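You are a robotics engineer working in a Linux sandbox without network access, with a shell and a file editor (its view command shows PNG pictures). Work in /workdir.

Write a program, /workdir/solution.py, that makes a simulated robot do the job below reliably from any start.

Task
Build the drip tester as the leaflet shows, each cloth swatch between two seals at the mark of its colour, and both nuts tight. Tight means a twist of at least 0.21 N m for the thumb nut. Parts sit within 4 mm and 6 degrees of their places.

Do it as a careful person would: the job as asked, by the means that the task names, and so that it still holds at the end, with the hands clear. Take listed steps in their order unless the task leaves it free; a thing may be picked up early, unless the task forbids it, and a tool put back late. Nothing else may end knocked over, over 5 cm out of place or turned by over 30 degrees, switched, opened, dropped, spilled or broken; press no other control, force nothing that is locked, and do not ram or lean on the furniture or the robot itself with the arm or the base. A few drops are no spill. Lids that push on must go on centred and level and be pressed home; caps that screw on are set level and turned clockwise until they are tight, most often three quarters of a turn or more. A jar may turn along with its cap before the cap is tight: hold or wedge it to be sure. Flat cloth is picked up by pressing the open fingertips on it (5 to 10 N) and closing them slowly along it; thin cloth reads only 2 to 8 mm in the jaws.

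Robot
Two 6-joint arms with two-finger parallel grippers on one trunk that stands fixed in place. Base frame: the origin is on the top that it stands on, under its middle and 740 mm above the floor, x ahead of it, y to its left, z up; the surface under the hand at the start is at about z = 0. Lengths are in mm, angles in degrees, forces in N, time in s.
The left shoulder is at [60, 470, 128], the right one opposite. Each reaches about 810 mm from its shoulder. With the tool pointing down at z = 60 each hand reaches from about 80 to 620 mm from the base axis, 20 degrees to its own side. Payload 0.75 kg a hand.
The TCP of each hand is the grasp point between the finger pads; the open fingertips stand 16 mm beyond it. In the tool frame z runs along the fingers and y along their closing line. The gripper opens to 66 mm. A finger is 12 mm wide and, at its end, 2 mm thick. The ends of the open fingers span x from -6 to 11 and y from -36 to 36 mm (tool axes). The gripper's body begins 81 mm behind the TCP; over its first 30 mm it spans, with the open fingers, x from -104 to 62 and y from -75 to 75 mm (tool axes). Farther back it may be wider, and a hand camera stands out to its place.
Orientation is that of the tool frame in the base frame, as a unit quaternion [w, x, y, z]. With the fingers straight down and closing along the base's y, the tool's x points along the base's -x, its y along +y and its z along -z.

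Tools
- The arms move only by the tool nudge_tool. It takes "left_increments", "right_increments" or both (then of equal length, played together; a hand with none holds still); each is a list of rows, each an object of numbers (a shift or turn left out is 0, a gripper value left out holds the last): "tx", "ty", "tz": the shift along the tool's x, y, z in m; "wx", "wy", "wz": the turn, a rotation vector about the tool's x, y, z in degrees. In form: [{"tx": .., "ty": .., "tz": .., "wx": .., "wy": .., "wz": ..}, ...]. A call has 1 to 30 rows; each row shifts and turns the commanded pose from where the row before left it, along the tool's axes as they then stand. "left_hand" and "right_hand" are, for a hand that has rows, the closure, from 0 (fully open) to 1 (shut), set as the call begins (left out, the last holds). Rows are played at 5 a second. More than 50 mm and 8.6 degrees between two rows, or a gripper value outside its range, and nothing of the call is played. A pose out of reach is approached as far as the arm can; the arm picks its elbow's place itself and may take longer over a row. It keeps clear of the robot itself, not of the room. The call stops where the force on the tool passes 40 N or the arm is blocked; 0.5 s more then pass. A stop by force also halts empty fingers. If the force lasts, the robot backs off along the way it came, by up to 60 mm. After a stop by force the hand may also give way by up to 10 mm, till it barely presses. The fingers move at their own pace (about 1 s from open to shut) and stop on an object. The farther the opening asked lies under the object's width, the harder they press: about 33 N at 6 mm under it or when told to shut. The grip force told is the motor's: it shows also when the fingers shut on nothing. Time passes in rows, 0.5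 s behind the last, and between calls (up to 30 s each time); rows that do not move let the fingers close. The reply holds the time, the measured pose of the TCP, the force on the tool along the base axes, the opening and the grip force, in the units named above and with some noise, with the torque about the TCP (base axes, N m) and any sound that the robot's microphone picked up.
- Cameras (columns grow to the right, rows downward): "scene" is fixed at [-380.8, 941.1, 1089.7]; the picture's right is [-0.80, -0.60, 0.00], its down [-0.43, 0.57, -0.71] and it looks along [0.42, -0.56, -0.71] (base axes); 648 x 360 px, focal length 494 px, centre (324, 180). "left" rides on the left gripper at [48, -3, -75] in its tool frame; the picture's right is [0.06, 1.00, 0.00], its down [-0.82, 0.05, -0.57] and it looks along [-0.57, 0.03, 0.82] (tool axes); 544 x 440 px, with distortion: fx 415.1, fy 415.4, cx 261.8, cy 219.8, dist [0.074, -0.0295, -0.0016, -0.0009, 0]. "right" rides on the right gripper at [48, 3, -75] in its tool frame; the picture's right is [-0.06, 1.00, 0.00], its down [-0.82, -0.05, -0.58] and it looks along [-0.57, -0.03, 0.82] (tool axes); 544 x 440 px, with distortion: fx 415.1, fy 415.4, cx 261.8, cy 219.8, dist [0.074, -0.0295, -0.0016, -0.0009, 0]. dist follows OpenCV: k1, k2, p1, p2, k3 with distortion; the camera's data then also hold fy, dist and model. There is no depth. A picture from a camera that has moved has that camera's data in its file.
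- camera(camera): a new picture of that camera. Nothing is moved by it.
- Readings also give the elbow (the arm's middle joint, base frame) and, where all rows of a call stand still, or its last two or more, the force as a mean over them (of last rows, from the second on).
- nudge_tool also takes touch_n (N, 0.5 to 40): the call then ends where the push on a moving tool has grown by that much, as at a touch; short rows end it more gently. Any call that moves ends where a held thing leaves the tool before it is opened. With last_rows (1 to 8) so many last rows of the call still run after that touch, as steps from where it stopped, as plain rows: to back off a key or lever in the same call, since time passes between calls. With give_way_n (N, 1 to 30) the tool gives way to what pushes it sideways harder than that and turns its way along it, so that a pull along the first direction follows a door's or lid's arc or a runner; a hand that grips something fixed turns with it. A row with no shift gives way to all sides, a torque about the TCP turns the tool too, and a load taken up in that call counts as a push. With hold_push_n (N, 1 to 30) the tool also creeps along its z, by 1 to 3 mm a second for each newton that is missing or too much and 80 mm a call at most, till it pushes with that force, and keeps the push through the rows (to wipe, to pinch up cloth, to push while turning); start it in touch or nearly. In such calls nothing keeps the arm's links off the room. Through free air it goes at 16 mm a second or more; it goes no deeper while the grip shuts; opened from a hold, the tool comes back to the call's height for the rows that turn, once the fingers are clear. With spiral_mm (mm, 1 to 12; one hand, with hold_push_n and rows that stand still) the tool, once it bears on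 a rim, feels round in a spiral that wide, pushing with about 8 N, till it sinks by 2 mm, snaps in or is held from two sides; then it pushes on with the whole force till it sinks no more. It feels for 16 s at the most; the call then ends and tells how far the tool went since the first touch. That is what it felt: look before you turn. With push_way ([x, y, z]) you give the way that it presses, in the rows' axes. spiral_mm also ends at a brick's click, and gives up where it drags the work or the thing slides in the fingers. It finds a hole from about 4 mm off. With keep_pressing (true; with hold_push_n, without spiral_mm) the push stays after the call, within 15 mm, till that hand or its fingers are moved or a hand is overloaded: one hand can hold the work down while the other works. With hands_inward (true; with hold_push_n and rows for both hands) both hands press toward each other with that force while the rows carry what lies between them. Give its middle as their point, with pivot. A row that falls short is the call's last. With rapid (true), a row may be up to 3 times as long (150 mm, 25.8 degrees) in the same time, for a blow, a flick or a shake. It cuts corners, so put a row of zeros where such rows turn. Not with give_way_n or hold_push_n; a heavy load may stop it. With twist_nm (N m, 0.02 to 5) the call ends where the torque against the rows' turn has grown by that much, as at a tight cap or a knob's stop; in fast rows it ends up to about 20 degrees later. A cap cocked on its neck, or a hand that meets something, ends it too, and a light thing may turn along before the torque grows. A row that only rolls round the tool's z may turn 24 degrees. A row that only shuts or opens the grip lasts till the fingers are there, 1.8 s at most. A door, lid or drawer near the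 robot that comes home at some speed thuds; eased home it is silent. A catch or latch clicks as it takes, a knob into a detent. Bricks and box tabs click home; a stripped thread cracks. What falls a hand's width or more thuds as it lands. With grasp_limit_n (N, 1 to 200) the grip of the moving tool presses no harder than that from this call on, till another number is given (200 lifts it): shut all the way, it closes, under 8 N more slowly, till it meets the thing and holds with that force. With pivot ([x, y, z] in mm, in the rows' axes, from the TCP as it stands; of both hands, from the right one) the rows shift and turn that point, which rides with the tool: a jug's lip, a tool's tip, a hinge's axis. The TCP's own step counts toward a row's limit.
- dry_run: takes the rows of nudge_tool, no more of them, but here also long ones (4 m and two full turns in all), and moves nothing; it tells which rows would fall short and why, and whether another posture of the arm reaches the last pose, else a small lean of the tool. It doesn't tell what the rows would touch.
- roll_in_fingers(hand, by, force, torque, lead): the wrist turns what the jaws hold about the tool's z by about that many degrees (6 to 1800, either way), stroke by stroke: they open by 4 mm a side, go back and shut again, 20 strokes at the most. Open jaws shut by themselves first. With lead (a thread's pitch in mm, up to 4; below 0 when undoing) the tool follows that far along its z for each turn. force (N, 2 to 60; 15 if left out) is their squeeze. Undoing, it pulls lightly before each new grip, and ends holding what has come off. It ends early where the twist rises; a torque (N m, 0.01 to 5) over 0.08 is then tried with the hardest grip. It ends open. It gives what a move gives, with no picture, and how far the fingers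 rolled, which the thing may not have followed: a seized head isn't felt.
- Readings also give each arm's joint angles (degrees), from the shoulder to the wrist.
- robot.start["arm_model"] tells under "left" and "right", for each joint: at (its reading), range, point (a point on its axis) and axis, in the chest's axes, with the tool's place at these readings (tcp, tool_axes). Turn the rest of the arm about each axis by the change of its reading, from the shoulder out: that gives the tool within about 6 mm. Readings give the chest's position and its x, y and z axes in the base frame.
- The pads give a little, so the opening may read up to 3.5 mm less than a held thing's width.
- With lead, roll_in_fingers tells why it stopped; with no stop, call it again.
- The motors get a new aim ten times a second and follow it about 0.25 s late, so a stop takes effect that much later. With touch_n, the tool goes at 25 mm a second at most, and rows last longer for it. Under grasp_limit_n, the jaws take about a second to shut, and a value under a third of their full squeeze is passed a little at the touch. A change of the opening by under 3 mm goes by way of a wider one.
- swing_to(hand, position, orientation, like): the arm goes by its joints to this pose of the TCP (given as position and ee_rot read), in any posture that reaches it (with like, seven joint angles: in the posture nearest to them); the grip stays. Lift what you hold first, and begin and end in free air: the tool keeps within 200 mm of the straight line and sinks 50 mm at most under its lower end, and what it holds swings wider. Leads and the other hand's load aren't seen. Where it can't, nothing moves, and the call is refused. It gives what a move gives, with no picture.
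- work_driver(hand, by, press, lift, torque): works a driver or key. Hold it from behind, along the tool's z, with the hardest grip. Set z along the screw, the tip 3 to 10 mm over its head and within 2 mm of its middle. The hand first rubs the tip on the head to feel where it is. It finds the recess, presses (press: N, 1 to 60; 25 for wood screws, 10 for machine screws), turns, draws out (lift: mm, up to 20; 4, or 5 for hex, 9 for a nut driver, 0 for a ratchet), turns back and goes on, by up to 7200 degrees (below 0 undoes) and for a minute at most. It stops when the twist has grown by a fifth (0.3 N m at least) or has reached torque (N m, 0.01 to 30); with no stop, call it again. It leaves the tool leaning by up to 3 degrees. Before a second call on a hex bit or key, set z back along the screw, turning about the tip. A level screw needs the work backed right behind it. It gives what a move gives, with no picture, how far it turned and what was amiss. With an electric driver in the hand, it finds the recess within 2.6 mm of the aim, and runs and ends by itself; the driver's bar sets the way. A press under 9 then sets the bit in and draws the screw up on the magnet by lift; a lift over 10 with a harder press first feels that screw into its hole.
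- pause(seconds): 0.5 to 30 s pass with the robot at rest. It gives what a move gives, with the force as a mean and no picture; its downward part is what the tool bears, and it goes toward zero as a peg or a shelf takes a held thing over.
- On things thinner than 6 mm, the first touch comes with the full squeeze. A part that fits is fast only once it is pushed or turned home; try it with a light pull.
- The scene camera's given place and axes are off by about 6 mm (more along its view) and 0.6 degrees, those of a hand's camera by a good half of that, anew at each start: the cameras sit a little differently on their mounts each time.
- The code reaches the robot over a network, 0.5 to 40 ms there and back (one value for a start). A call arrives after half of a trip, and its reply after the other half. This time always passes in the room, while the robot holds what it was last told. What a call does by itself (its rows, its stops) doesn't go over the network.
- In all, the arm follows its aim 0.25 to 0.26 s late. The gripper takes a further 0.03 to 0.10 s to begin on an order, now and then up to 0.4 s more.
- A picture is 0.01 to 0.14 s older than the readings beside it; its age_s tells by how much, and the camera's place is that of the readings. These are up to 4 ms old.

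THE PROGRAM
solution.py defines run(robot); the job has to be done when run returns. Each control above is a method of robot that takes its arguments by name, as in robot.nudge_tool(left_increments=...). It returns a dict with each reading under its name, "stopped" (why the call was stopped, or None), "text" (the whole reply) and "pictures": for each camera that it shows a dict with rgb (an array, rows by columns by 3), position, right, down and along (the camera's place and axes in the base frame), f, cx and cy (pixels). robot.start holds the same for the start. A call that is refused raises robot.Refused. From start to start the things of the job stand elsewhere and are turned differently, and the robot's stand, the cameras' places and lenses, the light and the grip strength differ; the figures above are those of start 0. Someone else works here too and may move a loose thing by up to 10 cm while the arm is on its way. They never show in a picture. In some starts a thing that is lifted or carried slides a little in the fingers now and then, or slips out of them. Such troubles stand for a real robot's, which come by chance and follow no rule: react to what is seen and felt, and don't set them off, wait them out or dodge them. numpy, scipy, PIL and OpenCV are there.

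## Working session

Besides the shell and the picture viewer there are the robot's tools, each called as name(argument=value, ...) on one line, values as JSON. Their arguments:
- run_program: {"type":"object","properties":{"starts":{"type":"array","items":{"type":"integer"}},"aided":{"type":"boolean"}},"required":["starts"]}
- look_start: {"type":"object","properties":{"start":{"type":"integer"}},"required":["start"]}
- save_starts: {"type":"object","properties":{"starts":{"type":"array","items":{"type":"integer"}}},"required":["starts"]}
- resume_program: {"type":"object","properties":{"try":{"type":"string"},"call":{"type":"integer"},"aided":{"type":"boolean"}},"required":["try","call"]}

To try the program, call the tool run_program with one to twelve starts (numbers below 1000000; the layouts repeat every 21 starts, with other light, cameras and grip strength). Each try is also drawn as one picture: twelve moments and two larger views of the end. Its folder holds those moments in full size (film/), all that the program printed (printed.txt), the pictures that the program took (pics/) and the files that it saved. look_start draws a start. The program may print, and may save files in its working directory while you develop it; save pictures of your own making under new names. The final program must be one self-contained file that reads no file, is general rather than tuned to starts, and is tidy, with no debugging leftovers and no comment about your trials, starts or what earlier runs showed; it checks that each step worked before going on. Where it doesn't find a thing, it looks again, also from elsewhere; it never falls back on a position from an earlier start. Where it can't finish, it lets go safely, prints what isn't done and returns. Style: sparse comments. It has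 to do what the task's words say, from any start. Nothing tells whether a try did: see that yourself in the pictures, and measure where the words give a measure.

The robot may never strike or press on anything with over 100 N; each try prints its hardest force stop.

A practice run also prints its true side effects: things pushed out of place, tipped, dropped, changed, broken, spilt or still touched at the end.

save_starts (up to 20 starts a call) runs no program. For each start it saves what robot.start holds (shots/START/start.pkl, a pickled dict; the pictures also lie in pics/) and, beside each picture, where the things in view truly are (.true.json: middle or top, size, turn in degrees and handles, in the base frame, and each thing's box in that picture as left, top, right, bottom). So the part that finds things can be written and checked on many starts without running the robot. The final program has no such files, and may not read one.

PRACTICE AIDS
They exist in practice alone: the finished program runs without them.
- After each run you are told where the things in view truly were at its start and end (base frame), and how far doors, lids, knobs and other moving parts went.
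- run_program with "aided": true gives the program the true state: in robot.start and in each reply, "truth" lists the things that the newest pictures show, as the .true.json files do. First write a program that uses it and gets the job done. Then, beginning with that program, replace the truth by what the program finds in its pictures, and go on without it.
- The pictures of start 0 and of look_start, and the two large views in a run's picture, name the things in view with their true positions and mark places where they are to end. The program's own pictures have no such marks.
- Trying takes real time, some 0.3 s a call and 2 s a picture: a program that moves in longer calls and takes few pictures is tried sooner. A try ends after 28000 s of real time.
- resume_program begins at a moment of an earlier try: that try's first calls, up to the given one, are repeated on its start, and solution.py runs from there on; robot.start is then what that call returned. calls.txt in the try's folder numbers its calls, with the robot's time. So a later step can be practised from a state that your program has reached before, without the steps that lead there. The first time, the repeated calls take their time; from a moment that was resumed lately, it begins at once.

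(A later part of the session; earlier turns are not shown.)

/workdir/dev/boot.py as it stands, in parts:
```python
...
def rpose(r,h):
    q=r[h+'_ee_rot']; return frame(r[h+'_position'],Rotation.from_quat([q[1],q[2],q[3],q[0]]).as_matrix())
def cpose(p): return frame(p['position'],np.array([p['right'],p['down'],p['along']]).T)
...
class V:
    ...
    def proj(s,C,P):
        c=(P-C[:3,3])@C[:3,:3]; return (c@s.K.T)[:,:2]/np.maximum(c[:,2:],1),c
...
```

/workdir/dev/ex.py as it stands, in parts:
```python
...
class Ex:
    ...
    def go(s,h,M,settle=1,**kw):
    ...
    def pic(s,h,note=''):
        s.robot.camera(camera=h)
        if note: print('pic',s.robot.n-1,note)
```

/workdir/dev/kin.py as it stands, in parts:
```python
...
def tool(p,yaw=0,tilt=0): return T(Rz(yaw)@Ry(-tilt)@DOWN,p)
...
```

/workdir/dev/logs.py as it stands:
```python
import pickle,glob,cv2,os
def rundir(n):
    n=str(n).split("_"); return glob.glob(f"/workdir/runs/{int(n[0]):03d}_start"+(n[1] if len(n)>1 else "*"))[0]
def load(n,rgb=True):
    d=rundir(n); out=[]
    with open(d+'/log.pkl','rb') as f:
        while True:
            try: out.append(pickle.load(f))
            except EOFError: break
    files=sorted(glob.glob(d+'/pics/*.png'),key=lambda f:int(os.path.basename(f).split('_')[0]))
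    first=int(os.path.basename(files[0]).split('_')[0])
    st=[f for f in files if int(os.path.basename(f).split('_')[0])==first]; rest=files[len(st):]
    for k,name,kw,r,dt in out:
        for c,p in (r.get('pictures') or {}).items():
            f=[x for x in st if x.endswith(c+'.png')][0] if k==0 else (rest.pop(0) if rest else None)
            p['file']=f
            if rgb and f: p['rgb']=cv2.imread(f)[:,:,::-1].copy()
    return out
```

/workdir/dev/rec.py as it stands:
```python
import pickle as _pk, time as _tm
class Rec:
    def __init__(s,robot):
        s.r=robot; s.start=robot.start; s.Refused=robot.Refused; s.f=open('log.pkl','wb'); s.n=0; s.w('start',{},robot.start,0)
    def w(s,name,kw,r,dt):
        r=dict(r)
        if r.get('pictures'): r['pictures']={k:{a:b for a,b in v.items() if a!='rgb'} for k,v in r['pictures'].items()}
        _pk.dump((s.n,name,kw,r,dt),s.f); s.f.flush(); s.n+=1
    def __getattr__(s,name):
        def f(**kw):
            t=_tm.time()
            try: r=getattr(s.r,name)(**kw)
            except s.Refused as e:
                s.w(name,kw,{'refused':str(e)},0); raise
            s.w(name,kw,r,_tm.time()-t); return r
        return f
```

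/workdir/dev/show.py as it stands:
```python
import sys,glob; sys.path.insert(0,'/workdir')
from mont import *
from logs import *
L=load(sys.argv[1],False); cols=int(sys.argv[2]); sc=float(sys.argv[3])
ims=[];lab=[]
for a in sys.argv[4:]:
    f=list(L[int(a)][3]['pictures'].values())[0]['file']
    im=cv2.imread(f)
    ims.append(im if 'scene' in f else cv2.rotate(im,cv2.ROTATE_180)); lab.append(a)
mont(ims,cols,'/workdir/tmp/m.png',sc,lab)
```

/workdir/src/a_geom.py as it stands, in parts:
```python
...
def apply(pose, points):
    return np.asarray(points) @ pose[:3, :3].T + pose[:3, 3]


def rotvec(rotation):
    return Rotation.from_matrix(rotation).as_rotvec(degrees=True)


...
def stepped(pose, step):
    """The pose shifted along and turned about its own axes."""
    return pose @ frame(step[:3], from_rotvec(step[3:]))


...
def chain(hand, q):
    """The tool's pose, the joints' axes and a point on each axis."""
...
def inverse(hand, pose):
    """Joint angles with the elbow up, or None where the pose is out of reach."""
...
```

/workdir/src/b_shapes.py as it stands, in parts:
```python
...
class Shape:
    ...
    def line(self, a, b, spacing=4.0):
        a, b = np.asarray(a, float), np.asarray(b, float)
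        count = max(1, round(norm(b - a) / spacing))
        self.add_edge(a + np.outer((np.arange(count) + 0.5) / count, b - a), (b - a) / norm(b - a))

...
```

View /workdir/tmp/m.png

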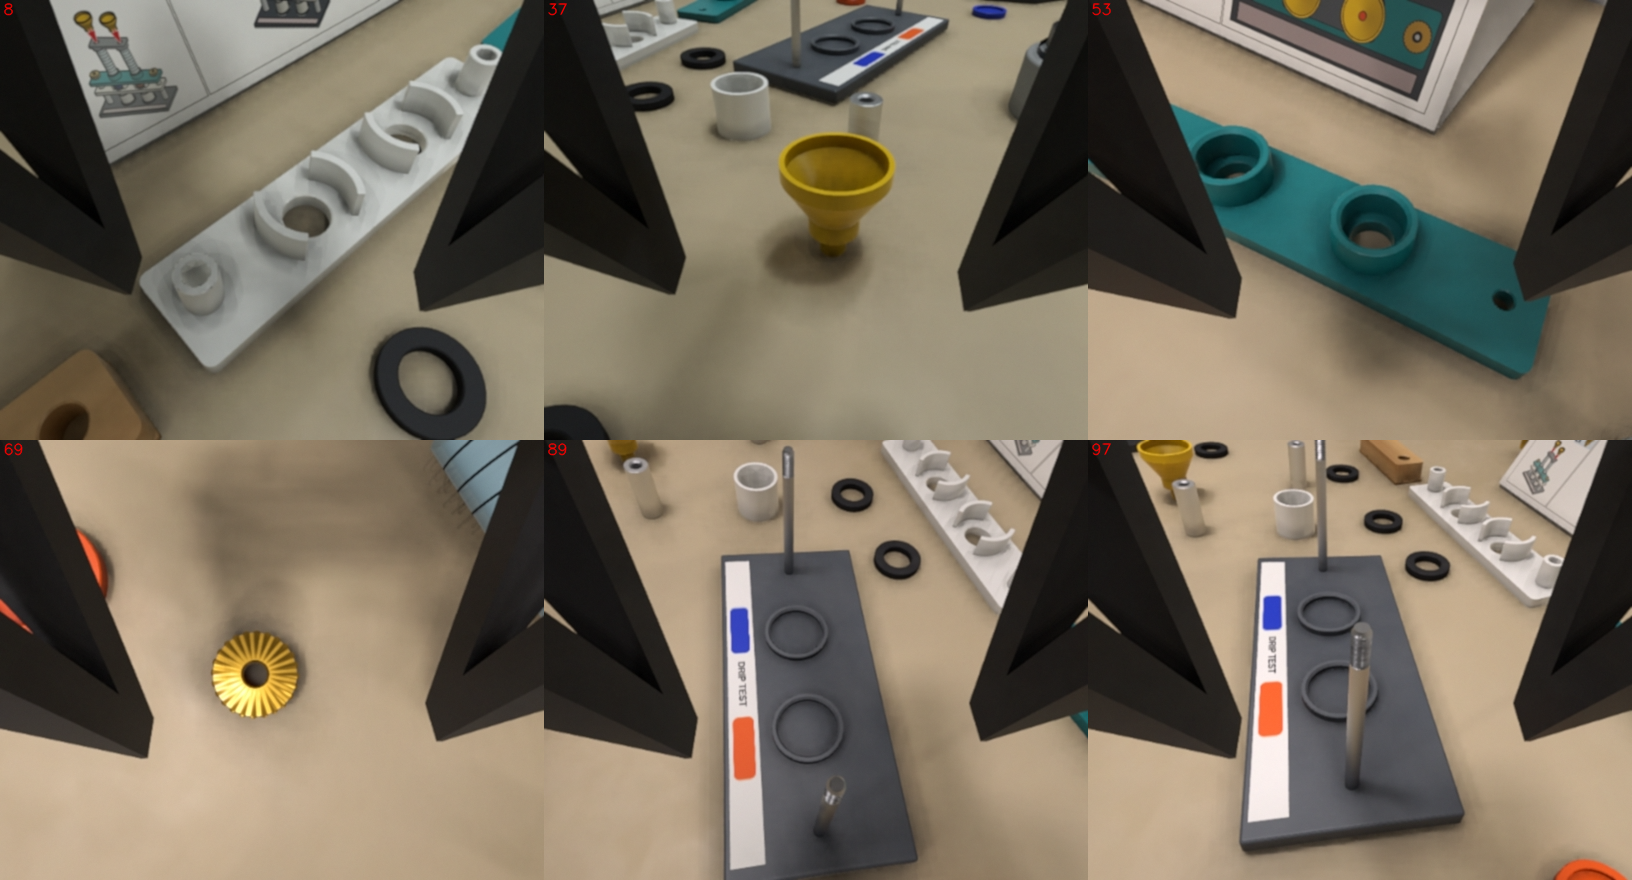

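```bash
cd /workdir; cat > dev/t7.py <<'E'
from boot import *
for run,h,k0,k1 in (('6_7','left',57,102),('6_18','right',109,154)):
    L=load(run,False); cmd=rpose(L[0][3],h); rows=[]
    for k,n,kw,r,dt in L:
        if n=='nudge_tool' and h+'_increments' in kw:
            for row in kw[h+'_increments']: cmd=stepped(cmd,np.array([row.get(a,0)*1000 for a in('tx','ty','tz')]+[row.get(a,0) for a in('wx','wy','wz')]))
            q=inverse(h,rpose(r,h)); qc=inverse(h,cmd)
            if q is None or qc is None: continue
            M,ax,pt=chain(h,q); F=np.array(r[h+'_force']);T=np.array(r[h+'_ft_torque'])
            tau=np.array([a@(np.cross(M[:3,3]-p,F)/1000+T) for a,p in zip(ax,pt)])
            rows.append(np.r_[k,qc-q,tau,q-np.delete(r[h+'_joint angles'],2)])
            if k0<=k<=k1 and run=='6_7': print(k,qc-q,tau)
    rows=np.array(rows); print(rows[:,13:].mean(0),rows[:,13:].std(0))
    for j in range(6):
        s=rows[:,0]>=k0 if run=='6_7' else rows[:,0]>=k0
        A=np.c_[rows[s,1+j],np.ones(s.sum())]; x=np.linalg.lstsq(A,rows[s,7+j],rcond=None)[0]; print(j,x,(A@x-rows[s,7+j]).std())
print(L[5][3]['left_position'],L[5][3]['left_ee_rot'],L[5][3]['text'])
E
cd dev; python t7.py; cd ..; python dev/show.py 6_18 3 1 6 8 10
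```

```text
57 [ 0.39 -0.57  0.37  0.77  0.02  0.29] [ 0.06  0.01 -0.84 -0.01 -0.53 -0.03]
58 [ 0.62 -0.36  0.48  0.48 -0.01  0.64] [-0.11 -0.13 -0.2  -0.12 -0.04 -0.02]
59 [ 0.32 -0.05  0.5   0.47 -0.05  0.07] [ 0.08 -0.33 -0.51  0.05 -0.12 -0.03]
61 [0.37 0.08 0.29 0.59 0.12 0.11] [-0.12  0.04  0.07 -0.15  0.03 -0.05]
62 [-0.04  0.24  0.18  0.93  0.3  -0.4 ] [-0.21 -0.12 -0.31 -0.21 -0.09 -0.04]
64 [ 0.33  0.06  0.38  0.53 -0.02 -0.07] [ 0.12 -0.05 -0.3   0.13 -0.17  0.03]
65 [ 0.28  0.25  0.26  0.78  0.05 -0.27] [-0.26 -0.28 -0.24 -0.2   0.05 -0.04]
67 [-0.02  0.   -0.11  0.65 -0.2  -0.36] [ 0.07  0.15  0.07  0.12 -0.07  0.06]
68 [-0.46 -0.35 -0.33  0.79 -0.24 -0.62] [ 0.34  0.28  0.08  0.25 -0.11  0.  ]
70 [-0.51 -0.62 -0.42  0.63 -0.31 -0.45] [ 0.03  0.23  0.37  0.05  0.13 -0.  ]
71 [-0.23 -0.65 -0.46  0.37 -0.38 -0.09] [-0.04  0.52  0.5   0.03  0.01  0.04]
73 [-0.39 -0.69 -0.5   0.47 -0.24 -0.22] [0.16 0.29 0.46 0.14 0.13 0.04]
74 [-0.7  -0.44 -0.61  0.69 -0.11 -0.58] [0.01 0.54 0.86 0.04 0.19 0.01]
76 [-0.7  -0.68 -0.41  0.67 -0.21 -0.6 ] [-0.    0.57  0.76  0.05  0.12  0.03]
77 [-0.56 -0.65 -0.42  0.52 -0.31 -0.66] [-0.1   0.23  0.06 -0.   -0.06  0.04]
79 [-0.75 -0.45 -0.53  0.66 -0.23 -0.82] [0.14 0.26 0.58 0.15 0.25 0.01]
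80 [-0.74 -0.56 -0.4   0.55 -0.46 -0.69] [ 0.33  0.42  0.32  0.24 -0.08  0.02]
82 [-0.55 -0.46 -0.71  0.46 -0.11 -0.41] [0.03 0.52 0.85 0.1  0.24 0.01]
83 [-0.68 -0.45 -0.57  0.57 -0.08 -0.59] [0.06 0.25 0.26 0.09 0.06 0.02]
85 [-0.24 -0.08 -0.27  0.65  0.   -0.34] [-0.02 -0.03 -0.02 -0.02  0.01  0.03]
86 [ 0.01  0.19  0.09  0.42 -0.24 -0.09] [ 0.17 -0.22  0.1   0.11  0.2  -0.04]
88 [-0.04  0.16  0.31  0.82  0.04 -0.17] [-0.06 -0.32 -0.21 -0.12  0.11 -0.04]
89 [0.33 0.23 0.29 0.42 0.07 0.08] [-0.11 -0.29 -0.42 -0.12 -0.14 -0.03]
91 [ 0.07  0.18  0.1   0.77  0.17 -0.26] [-0.35 -0.36 -0.22 -0.33  0.12 -0.04]
92 [0.31 0.26 0.09 0.63 0.19 0.  ] [-0.02 -0.31 -0.25 -0.07  0.01 -0.06]
94 [ 0.02  0.21  0.13  1.    0.16 -0.47] [ 0.17 -0.28 -0.19  0.05  0.07 -0.05]
95 [ 0.25  0.35  0.02  0.75  0.28 -0.24] [-0.27 -0.23  0.01 -0.25  0.19 -0.06]
97 [ 0.13  0.2   0.07  0.55  0.36 -0.21] [ 0.   -0.2  -0.16  0.03  0.02  0.03]
98 [ 0.04  0.47 -0.05  0.82  0.36 -0.29] [-0.09 -0.1  -0.48 -0.1  -0.23 -0.03]
100 [-0.09  0.1   0.28  0.94 -0.18 -0.52] [-0.16 -0.35 -0.4  -0.22 -0.02 -0.07]
101 [ 0.07  0.16  0.34  0.78  0.06 -0.48] [ 0.03 -0.1   0.28  0.01  0.25 -0.03]
[ 0.   -0.09  0.11 -0.01 -0.04  0.06] [0.05 0.04 0.05 0.05 0.05 0.07]
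0 [-0.16 -0.02] 0.13994922782682417
1 [-0.65 -0.07] 0.16680255934595875
2 [-0.91 -0.02] 0.23761743330404414
3 [-0.18  0.1 ] 0.13552386524443574
4 [-0.08  0.02] 0.1583452742691539
5 [-0.04 -0.02] 0.03406337497637192
[-0.01 -0.09  0.11  0.01 -0.05  0.05] [0.04 0.05 0.05 0.06 0.06 0.07]
0 [-0.16 -0.08] 0.1418770523946179
1 [-0.59  0.02] 0.16888569026330924
2 [-0.76 -0.06] 0.26223470049583836
3 [-0.24  0.05] 0.11560402244353622
4 [-0.16 -0.08] 0.14773872399703494
5 [-0.09 -0.03] 0.026157676291603732
[302.4, 132.1, 199.5] [0.211, 0.676, 0.676, -0.206] clock: 10.8
left_position: [302.4, 132.1, 199.5]
left_ee_rot: [0.211, 0.676, 0.676, -0.206]
left_force: [0.5, -0.2, 0.6]
left_ft_torque: [-0.01, -0.04, 0.04]
left_grip_width: 66.1
left_grasp_force: 0.0
left_joint angles: [43.1, -4.1, 0.0, 107.0, 29.4, 55.7, -59.1]
left_elbow: [86.7, 444.7, 432.4]
right_position: [300.0, -132.7, 229.0]
right_ee_rot: [-0.003, -0.707, 0.708, -0.002]
right_force: [-0.9, -2.4, -2.7]
right_ft_torque: [0.01, 0.02, 0.02]
right_grip_width: 66.1
right_grasp_force: 0.0
right_joint angles: [54.7, 11.0, 0.0, 75.6, -0.2, 93.8, -35.3]
right_elbow: [124.2, -376.8, 409.5]
right joints allow a turn about the tool's z of: [210.0, -140.0]
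chest position: [-0.0, -0.0, 128.0]
chest axes: [[1.0, 0.0, 0.0], [0.0, 1.0, 0.0], [0.0, 0.0, 1.0]]
```

View /workdir/tmp/m.png

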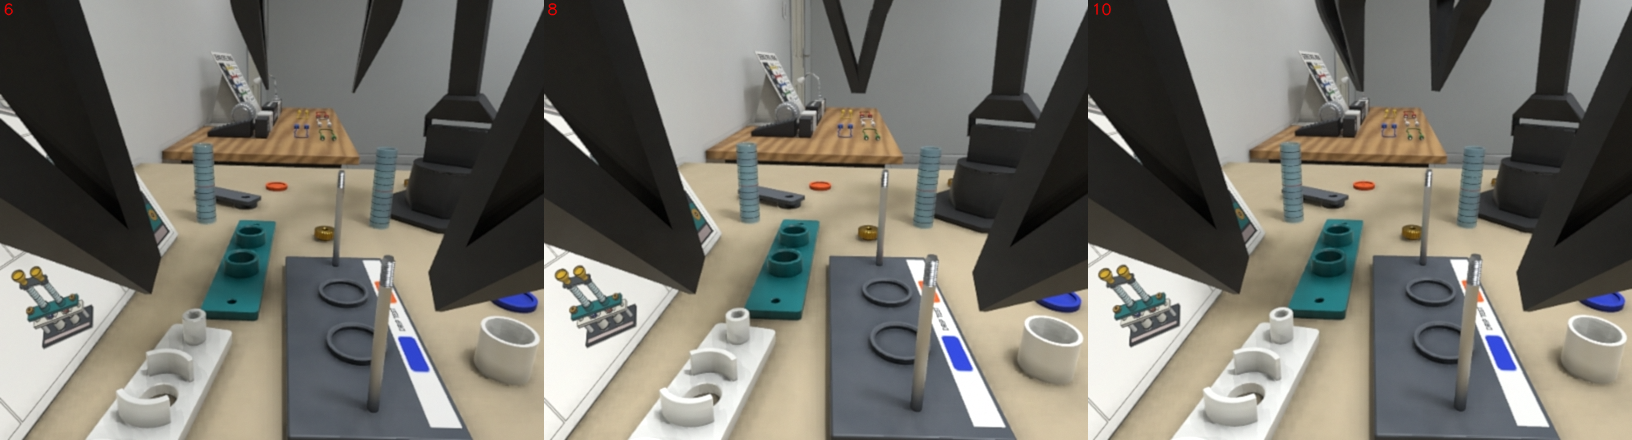

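```bash
cd /workdir; cat dev/kin.py; cat > solution.py <<'E'
import sys; sys.path.insert(0,'/workdir/dev')
from ex import *
def run(robot):
    e=Ex(robot); L,R='left','right'; r=e.robot
    e.go(L,tool((300,150,230),-90,75)); e.go(R,tool((300,-230,230),90,0))
    for yaw in (90,45,0,-45):
        if e.go(R,tool((300,-230,230),yaw,0)): e.pic(L,'gripper')
    e.go(R,tool((300,-400,280)))
    e.go(L,tool((300,60,200),-90,10))
    print('still',r.n)
    for i in range(8): r.nudge_tool(left_increments=[{}])
    for ax in ('ty','tx','tz'):
        print(ax,r.n)
        for d in [1]*14+[-1]*20: r.nudge_tool(left_increments=[{ax:d*0.0006}])
    print('creep',r.n)
    r.nudge_tool(left_increments=[{'ty':0.02}])
    for i in range(4): r.nudge_tool(left_increments=[{}])
    for i in range(2): r.pause(seconds=2)
    print('swing',r.n)
    for p in ([300,300,250],[300,60,200],[300,300,250],[300,60,200]):
        a=r.swing_to(hand=L,position=p,orientation=[0,0,1,0]); print(a['clock'],a['left_position'],a['left_ee_rot'])
E
```

```text
import numpy as np
from scipy.spatial.transform import Rotation as Ro
D=np.pi/180
def Rz(a):
    c,s=np.cos(a*D),np.sin(a*D); return np.array([[c,-s,0],[s,c,0],[0,0,1.]])
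def Ry(a):
    c,s=np.cos(a*D),np.sin(a*D); return np.array([[c,0,s],[0,1.,0],[-s,0,c]])
def Rx(a):
    c,s=np.cos(a*D),np.sin(a*D); return np.array([[1.,0,0],[0,c,-s],[0,s,c]])
def T(R=np.eye(3),p=(0,0,0)):
    M=np.eye(4);M[:3,:3]=R;M[:3,3]=p;return M
inv=np.linalg.inv
SIDE={'left':-1,'right':1}
SH={'left':np.array([60,470,128.]),'right':np.array([60,-470,128.])}
LO=np.array([-175,-104,2,-175,-105,-175.]);HI=np.array([175,70,178,175,126,175.])
LT=199.7
def fk(h,q):
    s=SIDE[h]
    R=Rz(s*q[0])@Ry(q[1]); p=SH[h]+R@[60,0,300]
    R=R@Ry(q[2]); p=p+R@[0,0,300]
    R=R@Rz(s*q[3])@Ry(q[4])@Rz(s*q[5])
    return T(R,p+R[:,2]*LT)
def ik(h,M):
    s=SIDE[h]; w=M[:3,3]-M[:3,2]*LT-SH[h]
    a=np.hypot(60,300); r=np.hypot(w[0],w[1]); d=np.linalg.norm(w)
    if d>a+300-2: return None
    q0=np.arctan2(w[1],w[0])/D
    up=np.arctan2(r,w[2])/D-np.arccos((a*a+d*d-9e4)/(2*a*d))/D
    el=180-np.arccos((a*a+9e4-d*d)/(600*a))/D
    q1=up-11.31;q2=el+11.31
    W=(Rz(q0)@Ry(q1+q2)).T@M[:3,:3]
    q4=np.arccos(np.clip(W[2,2],-1,1))/D; q3=np.arctan2(W[1,2],W[0,2])/D; q5=np.arctan2(W[2,1],-W[2,0])/D
    q=np.array([s*q0,q1,q2,s*q3,q4,s*q5])
    return q if (q>LO).all() and (q<HI).all() else None
def pose(r,h):
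    q=r[h+'_ee_rot']
    return T(Ro.from_quat([q[1],q[2],q[3],q[0]]).as_matrix(),r[h+'_position'])
def joints(r,h): return np.delete(np.array(r[h+'_joint angles'],float),2)
DOWN=np.diag([-1.,1,-1])
def tool(p,yaw=0,tilt=0): return T(Rz(yaw)@Ry(-tilt)@DOWN,p)
def rows(A,B,step=40,ang=8):
    rv=Ro.from_matrix(A[:3,:3].T@B[:3,:3]).as_rotvec(degrees=True); dp=B[:3,3]-A[:3,3]
    n=int(max(1,np.ceil(np.linalg.norm(dp)/step),np.ceil(np.linalg.norm(rv)/ang)))
    out=[];R=A[:3,:3]
    for i in range(n):
        d=R.T@dp/n/1000
        out.append(dict(tx=d[0],ty=d[1],tz=d[2],wx=rv[0]/n,wy=rv[1]/n,wz=rv[2]/n))
        R=R@Ro.from_rotvec(rv/n,degrees=True).as_matrix()
    return out
def campose(p): return T(np.array([p['right'],p['down'],p['along']]).T,p['position'])
def diff(A,B): return (B[:3,3]-A[:3,3]), Ro.from_matrix(B[:3,:3]@A[:3,:3].T).as_rotvec(degrees=True)
```

run_program(starts=[9], aided=true)

```text
start 9: the program ran to its end; ended at 113 s after 133 calls; force stops 0; side effects: none; picture: runs/007_start9/film.png
truly, at the start (base frame, mm): drip tester base middle [211.0, -88.0, 63.0], turned -105.0 degrees; white lower plate middle [429.0, 41.0, 17.0], turned -91.0 degrees; teal upper plate middle [428.0, -235.0, 14.0], turned -87.0 degrees; tube yoke middle [524.0, -447.0, 9.0], turned 44.0 degrees; drip cup middle [241.0, 114.0, 18.0], turned -70.0 degrees; spacer sleeve middle [276.0, 221.0, 25.0], turned -23.0 degrees; rubber seal middle [342.0, 4.0, 4.0], turned 95.0 degrees; rubber seal middle [341.0, 237.0, 4.0], turned -116.0 degrees; blue swatch hoop middle [79.0, -290.0, 4.0], turned -56.0 degrees; water tube middle [269.0, -566.0, 60.0], turned 120.0 degrees; funnel middle [136.0, 218.0, 28.0], turned -47.0 degrees; drip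 cup middle [432.0, 399.0, 18.0], turned 113.0 degrees; spacer sleeve middle [143.0, 136.0, 25.0], turned -108.0 degrees; rubber seal middle [338.0, 100.0, 4.0], turned -91.0 degrees; rubber seal middle [193.0, 351.0, 4.0], turned 152.0 degrees; orange swatch hoop middle [273.0, -288.0, 4.0], turned -68.0 degrees
truly, at the end (base frame, mm): drip tester base middle [211.0, -88.0, 63.0], turned -105.0 degrees; white lower plate middle [429.0, 41.0, 17.0], turned -91.0 degrees; teal upper plate middle [428.0, -235.0, 14.0], turned -87.0 degrees; tube yoke middle [524.0, -447.0, 9.0], turned 44.0 degrees; drip cup middle [241.0, 114.0, 18.0], turned -70.0 degrees; spacer sleeve middle [276.0, 221.0, 25.0], turned -23.0 degrees; rubber seal middle [342.0, 4.0, 4.0], turned 95.0 degrees; rubber seal middle [341.0, 237.0, 4.0], turned -116.0 degrees; blue swatch hoop middle [79.0, -290.0, 4.0], turned -56.0 degrees; water tube middle [269.0, -566.0, 60.0], turned 120.0 degrees; funnel middle [136.0, 218.0, 28.0], turned -47.0 degrees; drip cup middle [432.0, 399.0, 18.0], turned 113.0 degrees; spacer sleeve middle [143.0, 136.0, 25.0], turned -108.0 degrees; rubber seal middle [338.0, 100.0, 4.0], turned -91.0 degrees; rubber seal middle [193.0, 351.0, 4.0], turned 152.0 degrees; orange swatch hoop middle [273.0, -288.0, 4.0], turned -68.0 degrees
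pic 4 gripper
pic 6 gripper
pic 8 gripper
pic 10 gripper
still 13
ty 21
tx 55
tz 89
creep 123
swing 130
109.1 [301.8, 296.9, 244.4] [-0.009, 0.006, 1.0, 0.004]
110.6 [298.8, 63.0, 190.4] [-0.007, 0.002, 1.0, 0.012]
112.0 [301.0, 297.7, 244.7] [-0.008, -0.002, 1.0, 0.006]
113.5 [298.9, 62.8, 190.9] [-0.006, 0.002, 1.0, 0.011]
```

```bash
cd /workdir; cat > dev/t8.py <<'E'
from boot import *
h='left'
L=load('7',False); cmd=rpose(L[0][3],h); rows=[]
for k,n,kw,r,dt in L:
    if n=='nudge_tool' and h+'_increments' in kw:
        for row in kw[h+'_increments']: cmd=stepped(cmd,np.array([row.get(a,0)*1000 for a in('tx','ty','tz')]+[row.get(a,0) for a in('wx','wy','wz')]))
    if k>=12 and k<130 and h+'_position' in r:
        M=rpose(r,h); rows.append(np.r_[k,cmd[:3,3],M[:3,3],rotvec(M[:3,:3]@cmd[:3,:3].T),r[h+'_force'],inverse(h,cmd),np.delete(r[h+'_joint angles'],2)])
a=np.array(rows); 
W=1500;im=np.full((1000,W,3),255,np.uint8)
def plot(y0,vals,sc,cols=((0,0,255),(0,160,0),(255,0,0),(0,160,160),(160,0,160),(0,0,0)),th=1):
    cv2.line(im,(0,y0),(W,y0),(200,200,200))
    for j in range(vals.shape[1]):
        p=np.c_[np.arange(len(vals))*12+20,y0-vals[:,j]*sc].astype(np.int32); cv2.polylines(im,[p],False,cols[j],th,cv2.LINE_AA)
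plot(250,np.clip(a[:,1:4]-a[0,1:4],-12,12),20); plot(250,np.clip(a[:,4:7]-a[0,4:7],-12,12),20,th=2)
plot(620,a[:,19:25]-a[:,13:19],100,th=2); plot(880,a[:,10:13],20)
cv2.imwrite('/workdir/tmp/p.png',im)
print(a[:10,4:10]); print(a[-8:,4:10])
E
cd dev; python t8.py; cd ..; python dev/show.py 7 2 1.2 4 6 8 10
```

```text
[[301.6   62.9  194.2    1.08  -0.15   0.18]
 [301.8   62.7  194.3    1.08  -0.15   0.18]
 [301.8   62.6  194.5    1.08  -0.15   0.18]
 [301.9   62.5  194.6    1.08  -0.15   0.18]
 [301.9   62.4  194.7    1.08  -0.15   0.18]
 [301.7   62.2  195.     1.08  -0.15   0.18]
 [301.7   62.1  195.     1.08  -0.15   0.18]
 [301.7   62.   195.1    1.08  -0.15   0.18]
 [301.8   61.9  195.2    1.08  -0.15   0.18]
 [301.8   61.8  195.2    1.    -0.23   0.18]]
[[297.2   59.3  193.7    1.73   0.17   0.07]
 [315.4   60.6  197.9    1.33  -0.21   0.42]
 [315.5   60.4  198.     1.25  -0.13   0.42]
 [315.6   60.3  198.1    1.25  -0.13   0.42]
 [315.7   60.2  198.2    1.25  -0.13   0.42]
 [315.7   60.1  198.3    1.25  -0.13   0.42]
 [315.8   59.8  198.8    1.08  -0.28   0.51]
 [316.    59.7  198.9    1.08  -0.28   0.51]]
```

View /workdir/tmp/p.png

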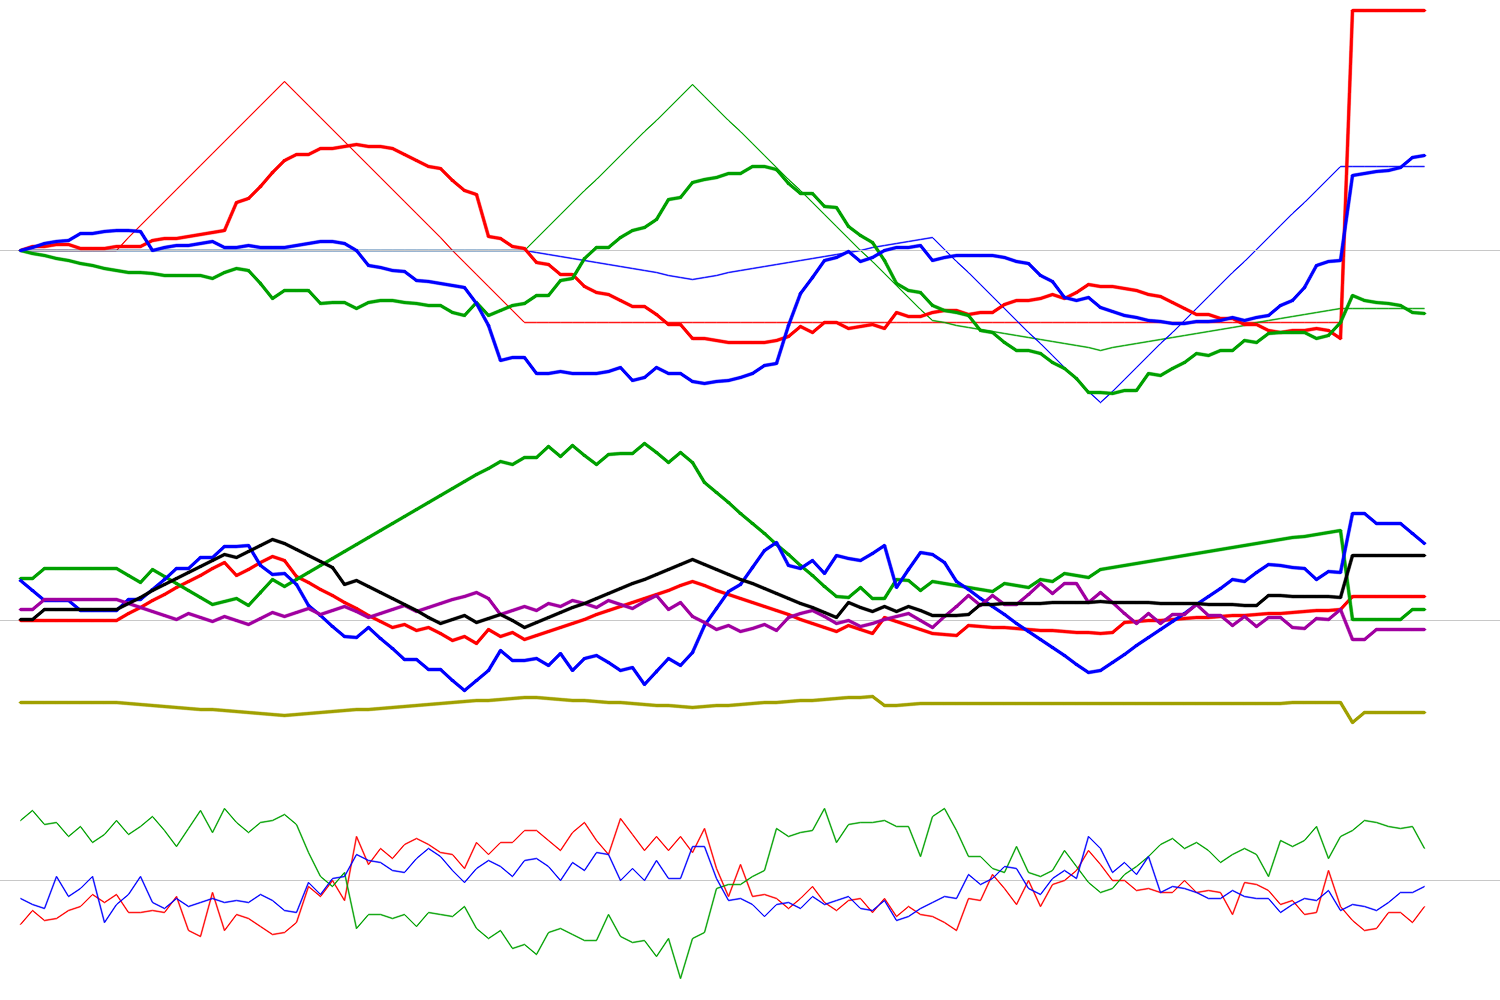

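View /workdir/tmp/m.png

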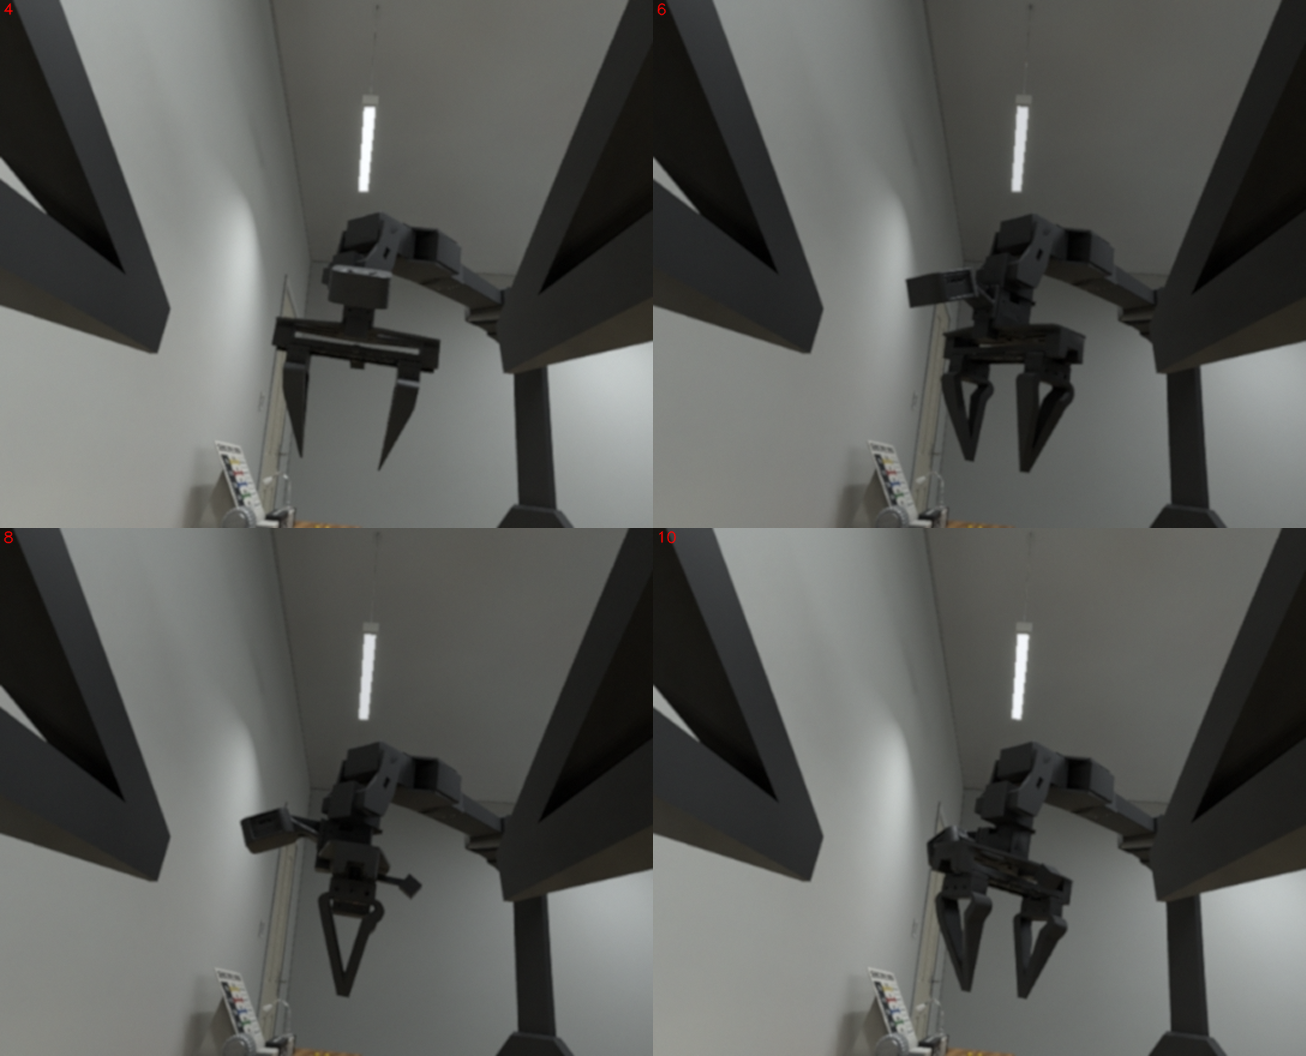

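```bash
cd /workdir; cat > dev/t9.py <<'E'
from boot import *
for run,h,k0,k1 in (('6_7','left',57,84),):
    L=load(run,False); cmd=rpose(L[0][3],h); rows=[]
    for k,n,kw,r,dt in L:
        if n=='nudge_tool' and h+'_increments' in kw:
            for row in kw[h+'_increments']: cmd=stepped(cmd,np.array([row.get(a,0)*1000 for a in('tx','ty','tz')]+[row.get(a,0) for a in('wx','wy','wz')]))
            M=rpose(r,h)
            if k0<=k<=k1: print(k,r['clock'],M[:3,3]-cmd[:3,3],rotvec(M[:3,:3]@cmd[:3,:3].T),r[h+'_joint angles'],r[h+'_elbow'])
L=load('7'); ims=[]
for k in (4,8):
    r=L[k-1][3]; v=V(L[k][3]['pictures']['left']); C=cpose(L[k][3]['pictures']['left']); M=rpose(r,'right')
    # rectify onto the tool plane facing the camera
    a=np.arange(-130,130,.4); z=np.arange(-230,40,.4); A,Z=np.meshgrid(a,z); W=np.c_[A.ravel()*(k==8),A.ravel()*(k==4),Z.ravel()]
    uv=v.proj(C,apply(M,W))[0].reshape(*A.shape,2).astype(np.float32); im=cv2.remap(v.rgb,uv[...,0],uv[...,1],cv2.INTER_CUBIC); im=(255*(im/255.)**.55).astype(np.uint8)[:,:,::-1].copy()
    for t in range(-120,130,20): cv2.line(im,(int((t+130)/.4),0),(int((t+130)/.4),700),(0,0,255) if t==0 else (200,150,0)); cv2.putText(im,str(t),(int((t+130)/.4),12),0,.35,(0,0,255))
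    for t in range(-220,40,20): cv2.line(im,(0,int((t+230)/.4)),(700,int((t+230)/.4)),(0,0,255) if t==0 else (200,150,0)); cv2.putText(im,str(t),(0,int((t+230)/.4)),0,.35,(0,0,255))
    ims.append(im)
cv2.imwrite('/workdir/tmp/m.png',np.hstack(ims))
E
cd dev; python t9.py
```

```text
57 79.9 [ 4.81  0.53 -0.71] [ 0.56 -0.55 -0.11] [58.0, -16.8, 0.0, 122.4, -0.7, 71.9, -3.7] [43.9, 495.1, 430.4]
58 80.7 [5.09 0.23 0.79] [ 0.16 -0.47 -0.15] [58.2, -16.9, 0.0, 122.6, -0.3, 72.1, -3.5] [43.9, 495.1, 430.4]
59 81.4 [ 3.78 -0.42  2.32] [-0.11 -0.6   0.11] [58.7, -16.9, 0.0, 123.0, 0.2, 72.4, -3.0] [45.5, 497.7, 432.3]
61 82.2 [4.07 0.28 1.79] [-0.13 -0.74  0.08] [59.0, -16.7, 0.0, 123.5, 0.2, 72.5, -2.5] [44.3, 496.3, 435.4]
62 82.9 [ 3.47 -0.17  1.91] [-0.17 -1.13  0.08] [59.6, -16.5, 0.0, 123.8, 0.3, 72.8, -1.8] [46.7, 495.0, 433.7]
64 83.7 [3.76 0.03 2.08] [-0.1  -0.65  0.24] [59.6, -16.0, 0.0, 123.9, 1.0, 73.4, -1.8] [45.2, 493.6, 433.2]
65 84.5 [4.06 0.68 2.29] [-0.1  -0.93  0.3 ] [60.0, -16.0, 0.0, 124.4, 1.0, 73.5, -1.4] [45.2, 493.6, 433.2]
67 85.2 [ 1.16  2.13 -0.52] [ 0.58 -0.39  0.13] [60.0, -16.0, 0.0, 124.4, 0.8, 73.6, -1.5] [45.2, 493.6, 433.2]
68 86.0 [-0.73  2.43 -3.19] [ 1.18 -0.2  -0.09] [60.0, -16.0, 0.0, 124.4, 0.5, 73.2, -1.8] [45.2, 493.6, 433.2]
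70 86.8 [-1.73  2.58 -4.91] [ 1.48  0.17 -0.25] [59.9, -16.0, 0.0, 124.2, 0.2, 72.9, -2.1] [45.2, 493.6, 433.2]
71 87.5 [-1.62  3.08 -5.28] [ 1.46  0.47 -0.25] [59.2, -16.2, 0.0, 123.9, 0.2, 72.8, -2.8] [46.6, 496.2, 432.1]
73 88.3 [-1.8   2.53 -5.71] [ 1.46  0.36 -0.31] [59.0, -16.5, 0.0, 123.6, -0.1, 72.4, -3.0] [42.5, 491.4, 435.8]
74 89.0 [-2.48  2.22 -5.2 ] [ 1.32  0.06 -0.31] [59.0, -17.0, 0.0, 123.4, -0.6, 71.9, -3.0] [42.0, 495.3, 430.7]
76 90.0 [-2.15  1.46 -5.34] [ 1.42  0.16 -0.28] [58.8, -17.1, 0.0, 122.9, -0.9, 71.8, -3.1] [42.0, 495.3, 430.7]
77 90.8 [-2.21  1.85 -5.33] [ 1.4   0.33 -0.03] [58.4, -17.4, 0.0, 122.6, -1.1, 71.5, -3.3] [42.6, 497.1, 431.7]
79 91.5 [-2.77  1.78 -4.98] [ 1.31  0.15 -0.1 ] [58.1, -17.9, 0.0, 122.4, -1.5, 71.1, -3.6] [41.5, 498.6, 432.7]
80 92.3 [-3.11  1.66 -4.98] [ 1.44  0.37 -0.17] [57.9, -18.1, 0.0, 122.0, -1.7, 71.1, -4.0] [39.7, 503.3, 431.2]
82 93.1 [-2.73  2.18 -6.14] [ 1.29  0.35 -0.24] [57.5, -18.5, 0.0, 122.0, -2.0, 70.5, -4.5] [37.8, 502.8, 431.0]
83 93.8 [-2.55  1.24 -5.35] [ 1.16  0.19 -0.22] [57.3, -18.9, 0.0, 121.6, -2.3, 70.1, -4.7] [37.7, 504.2, 432.1]
```

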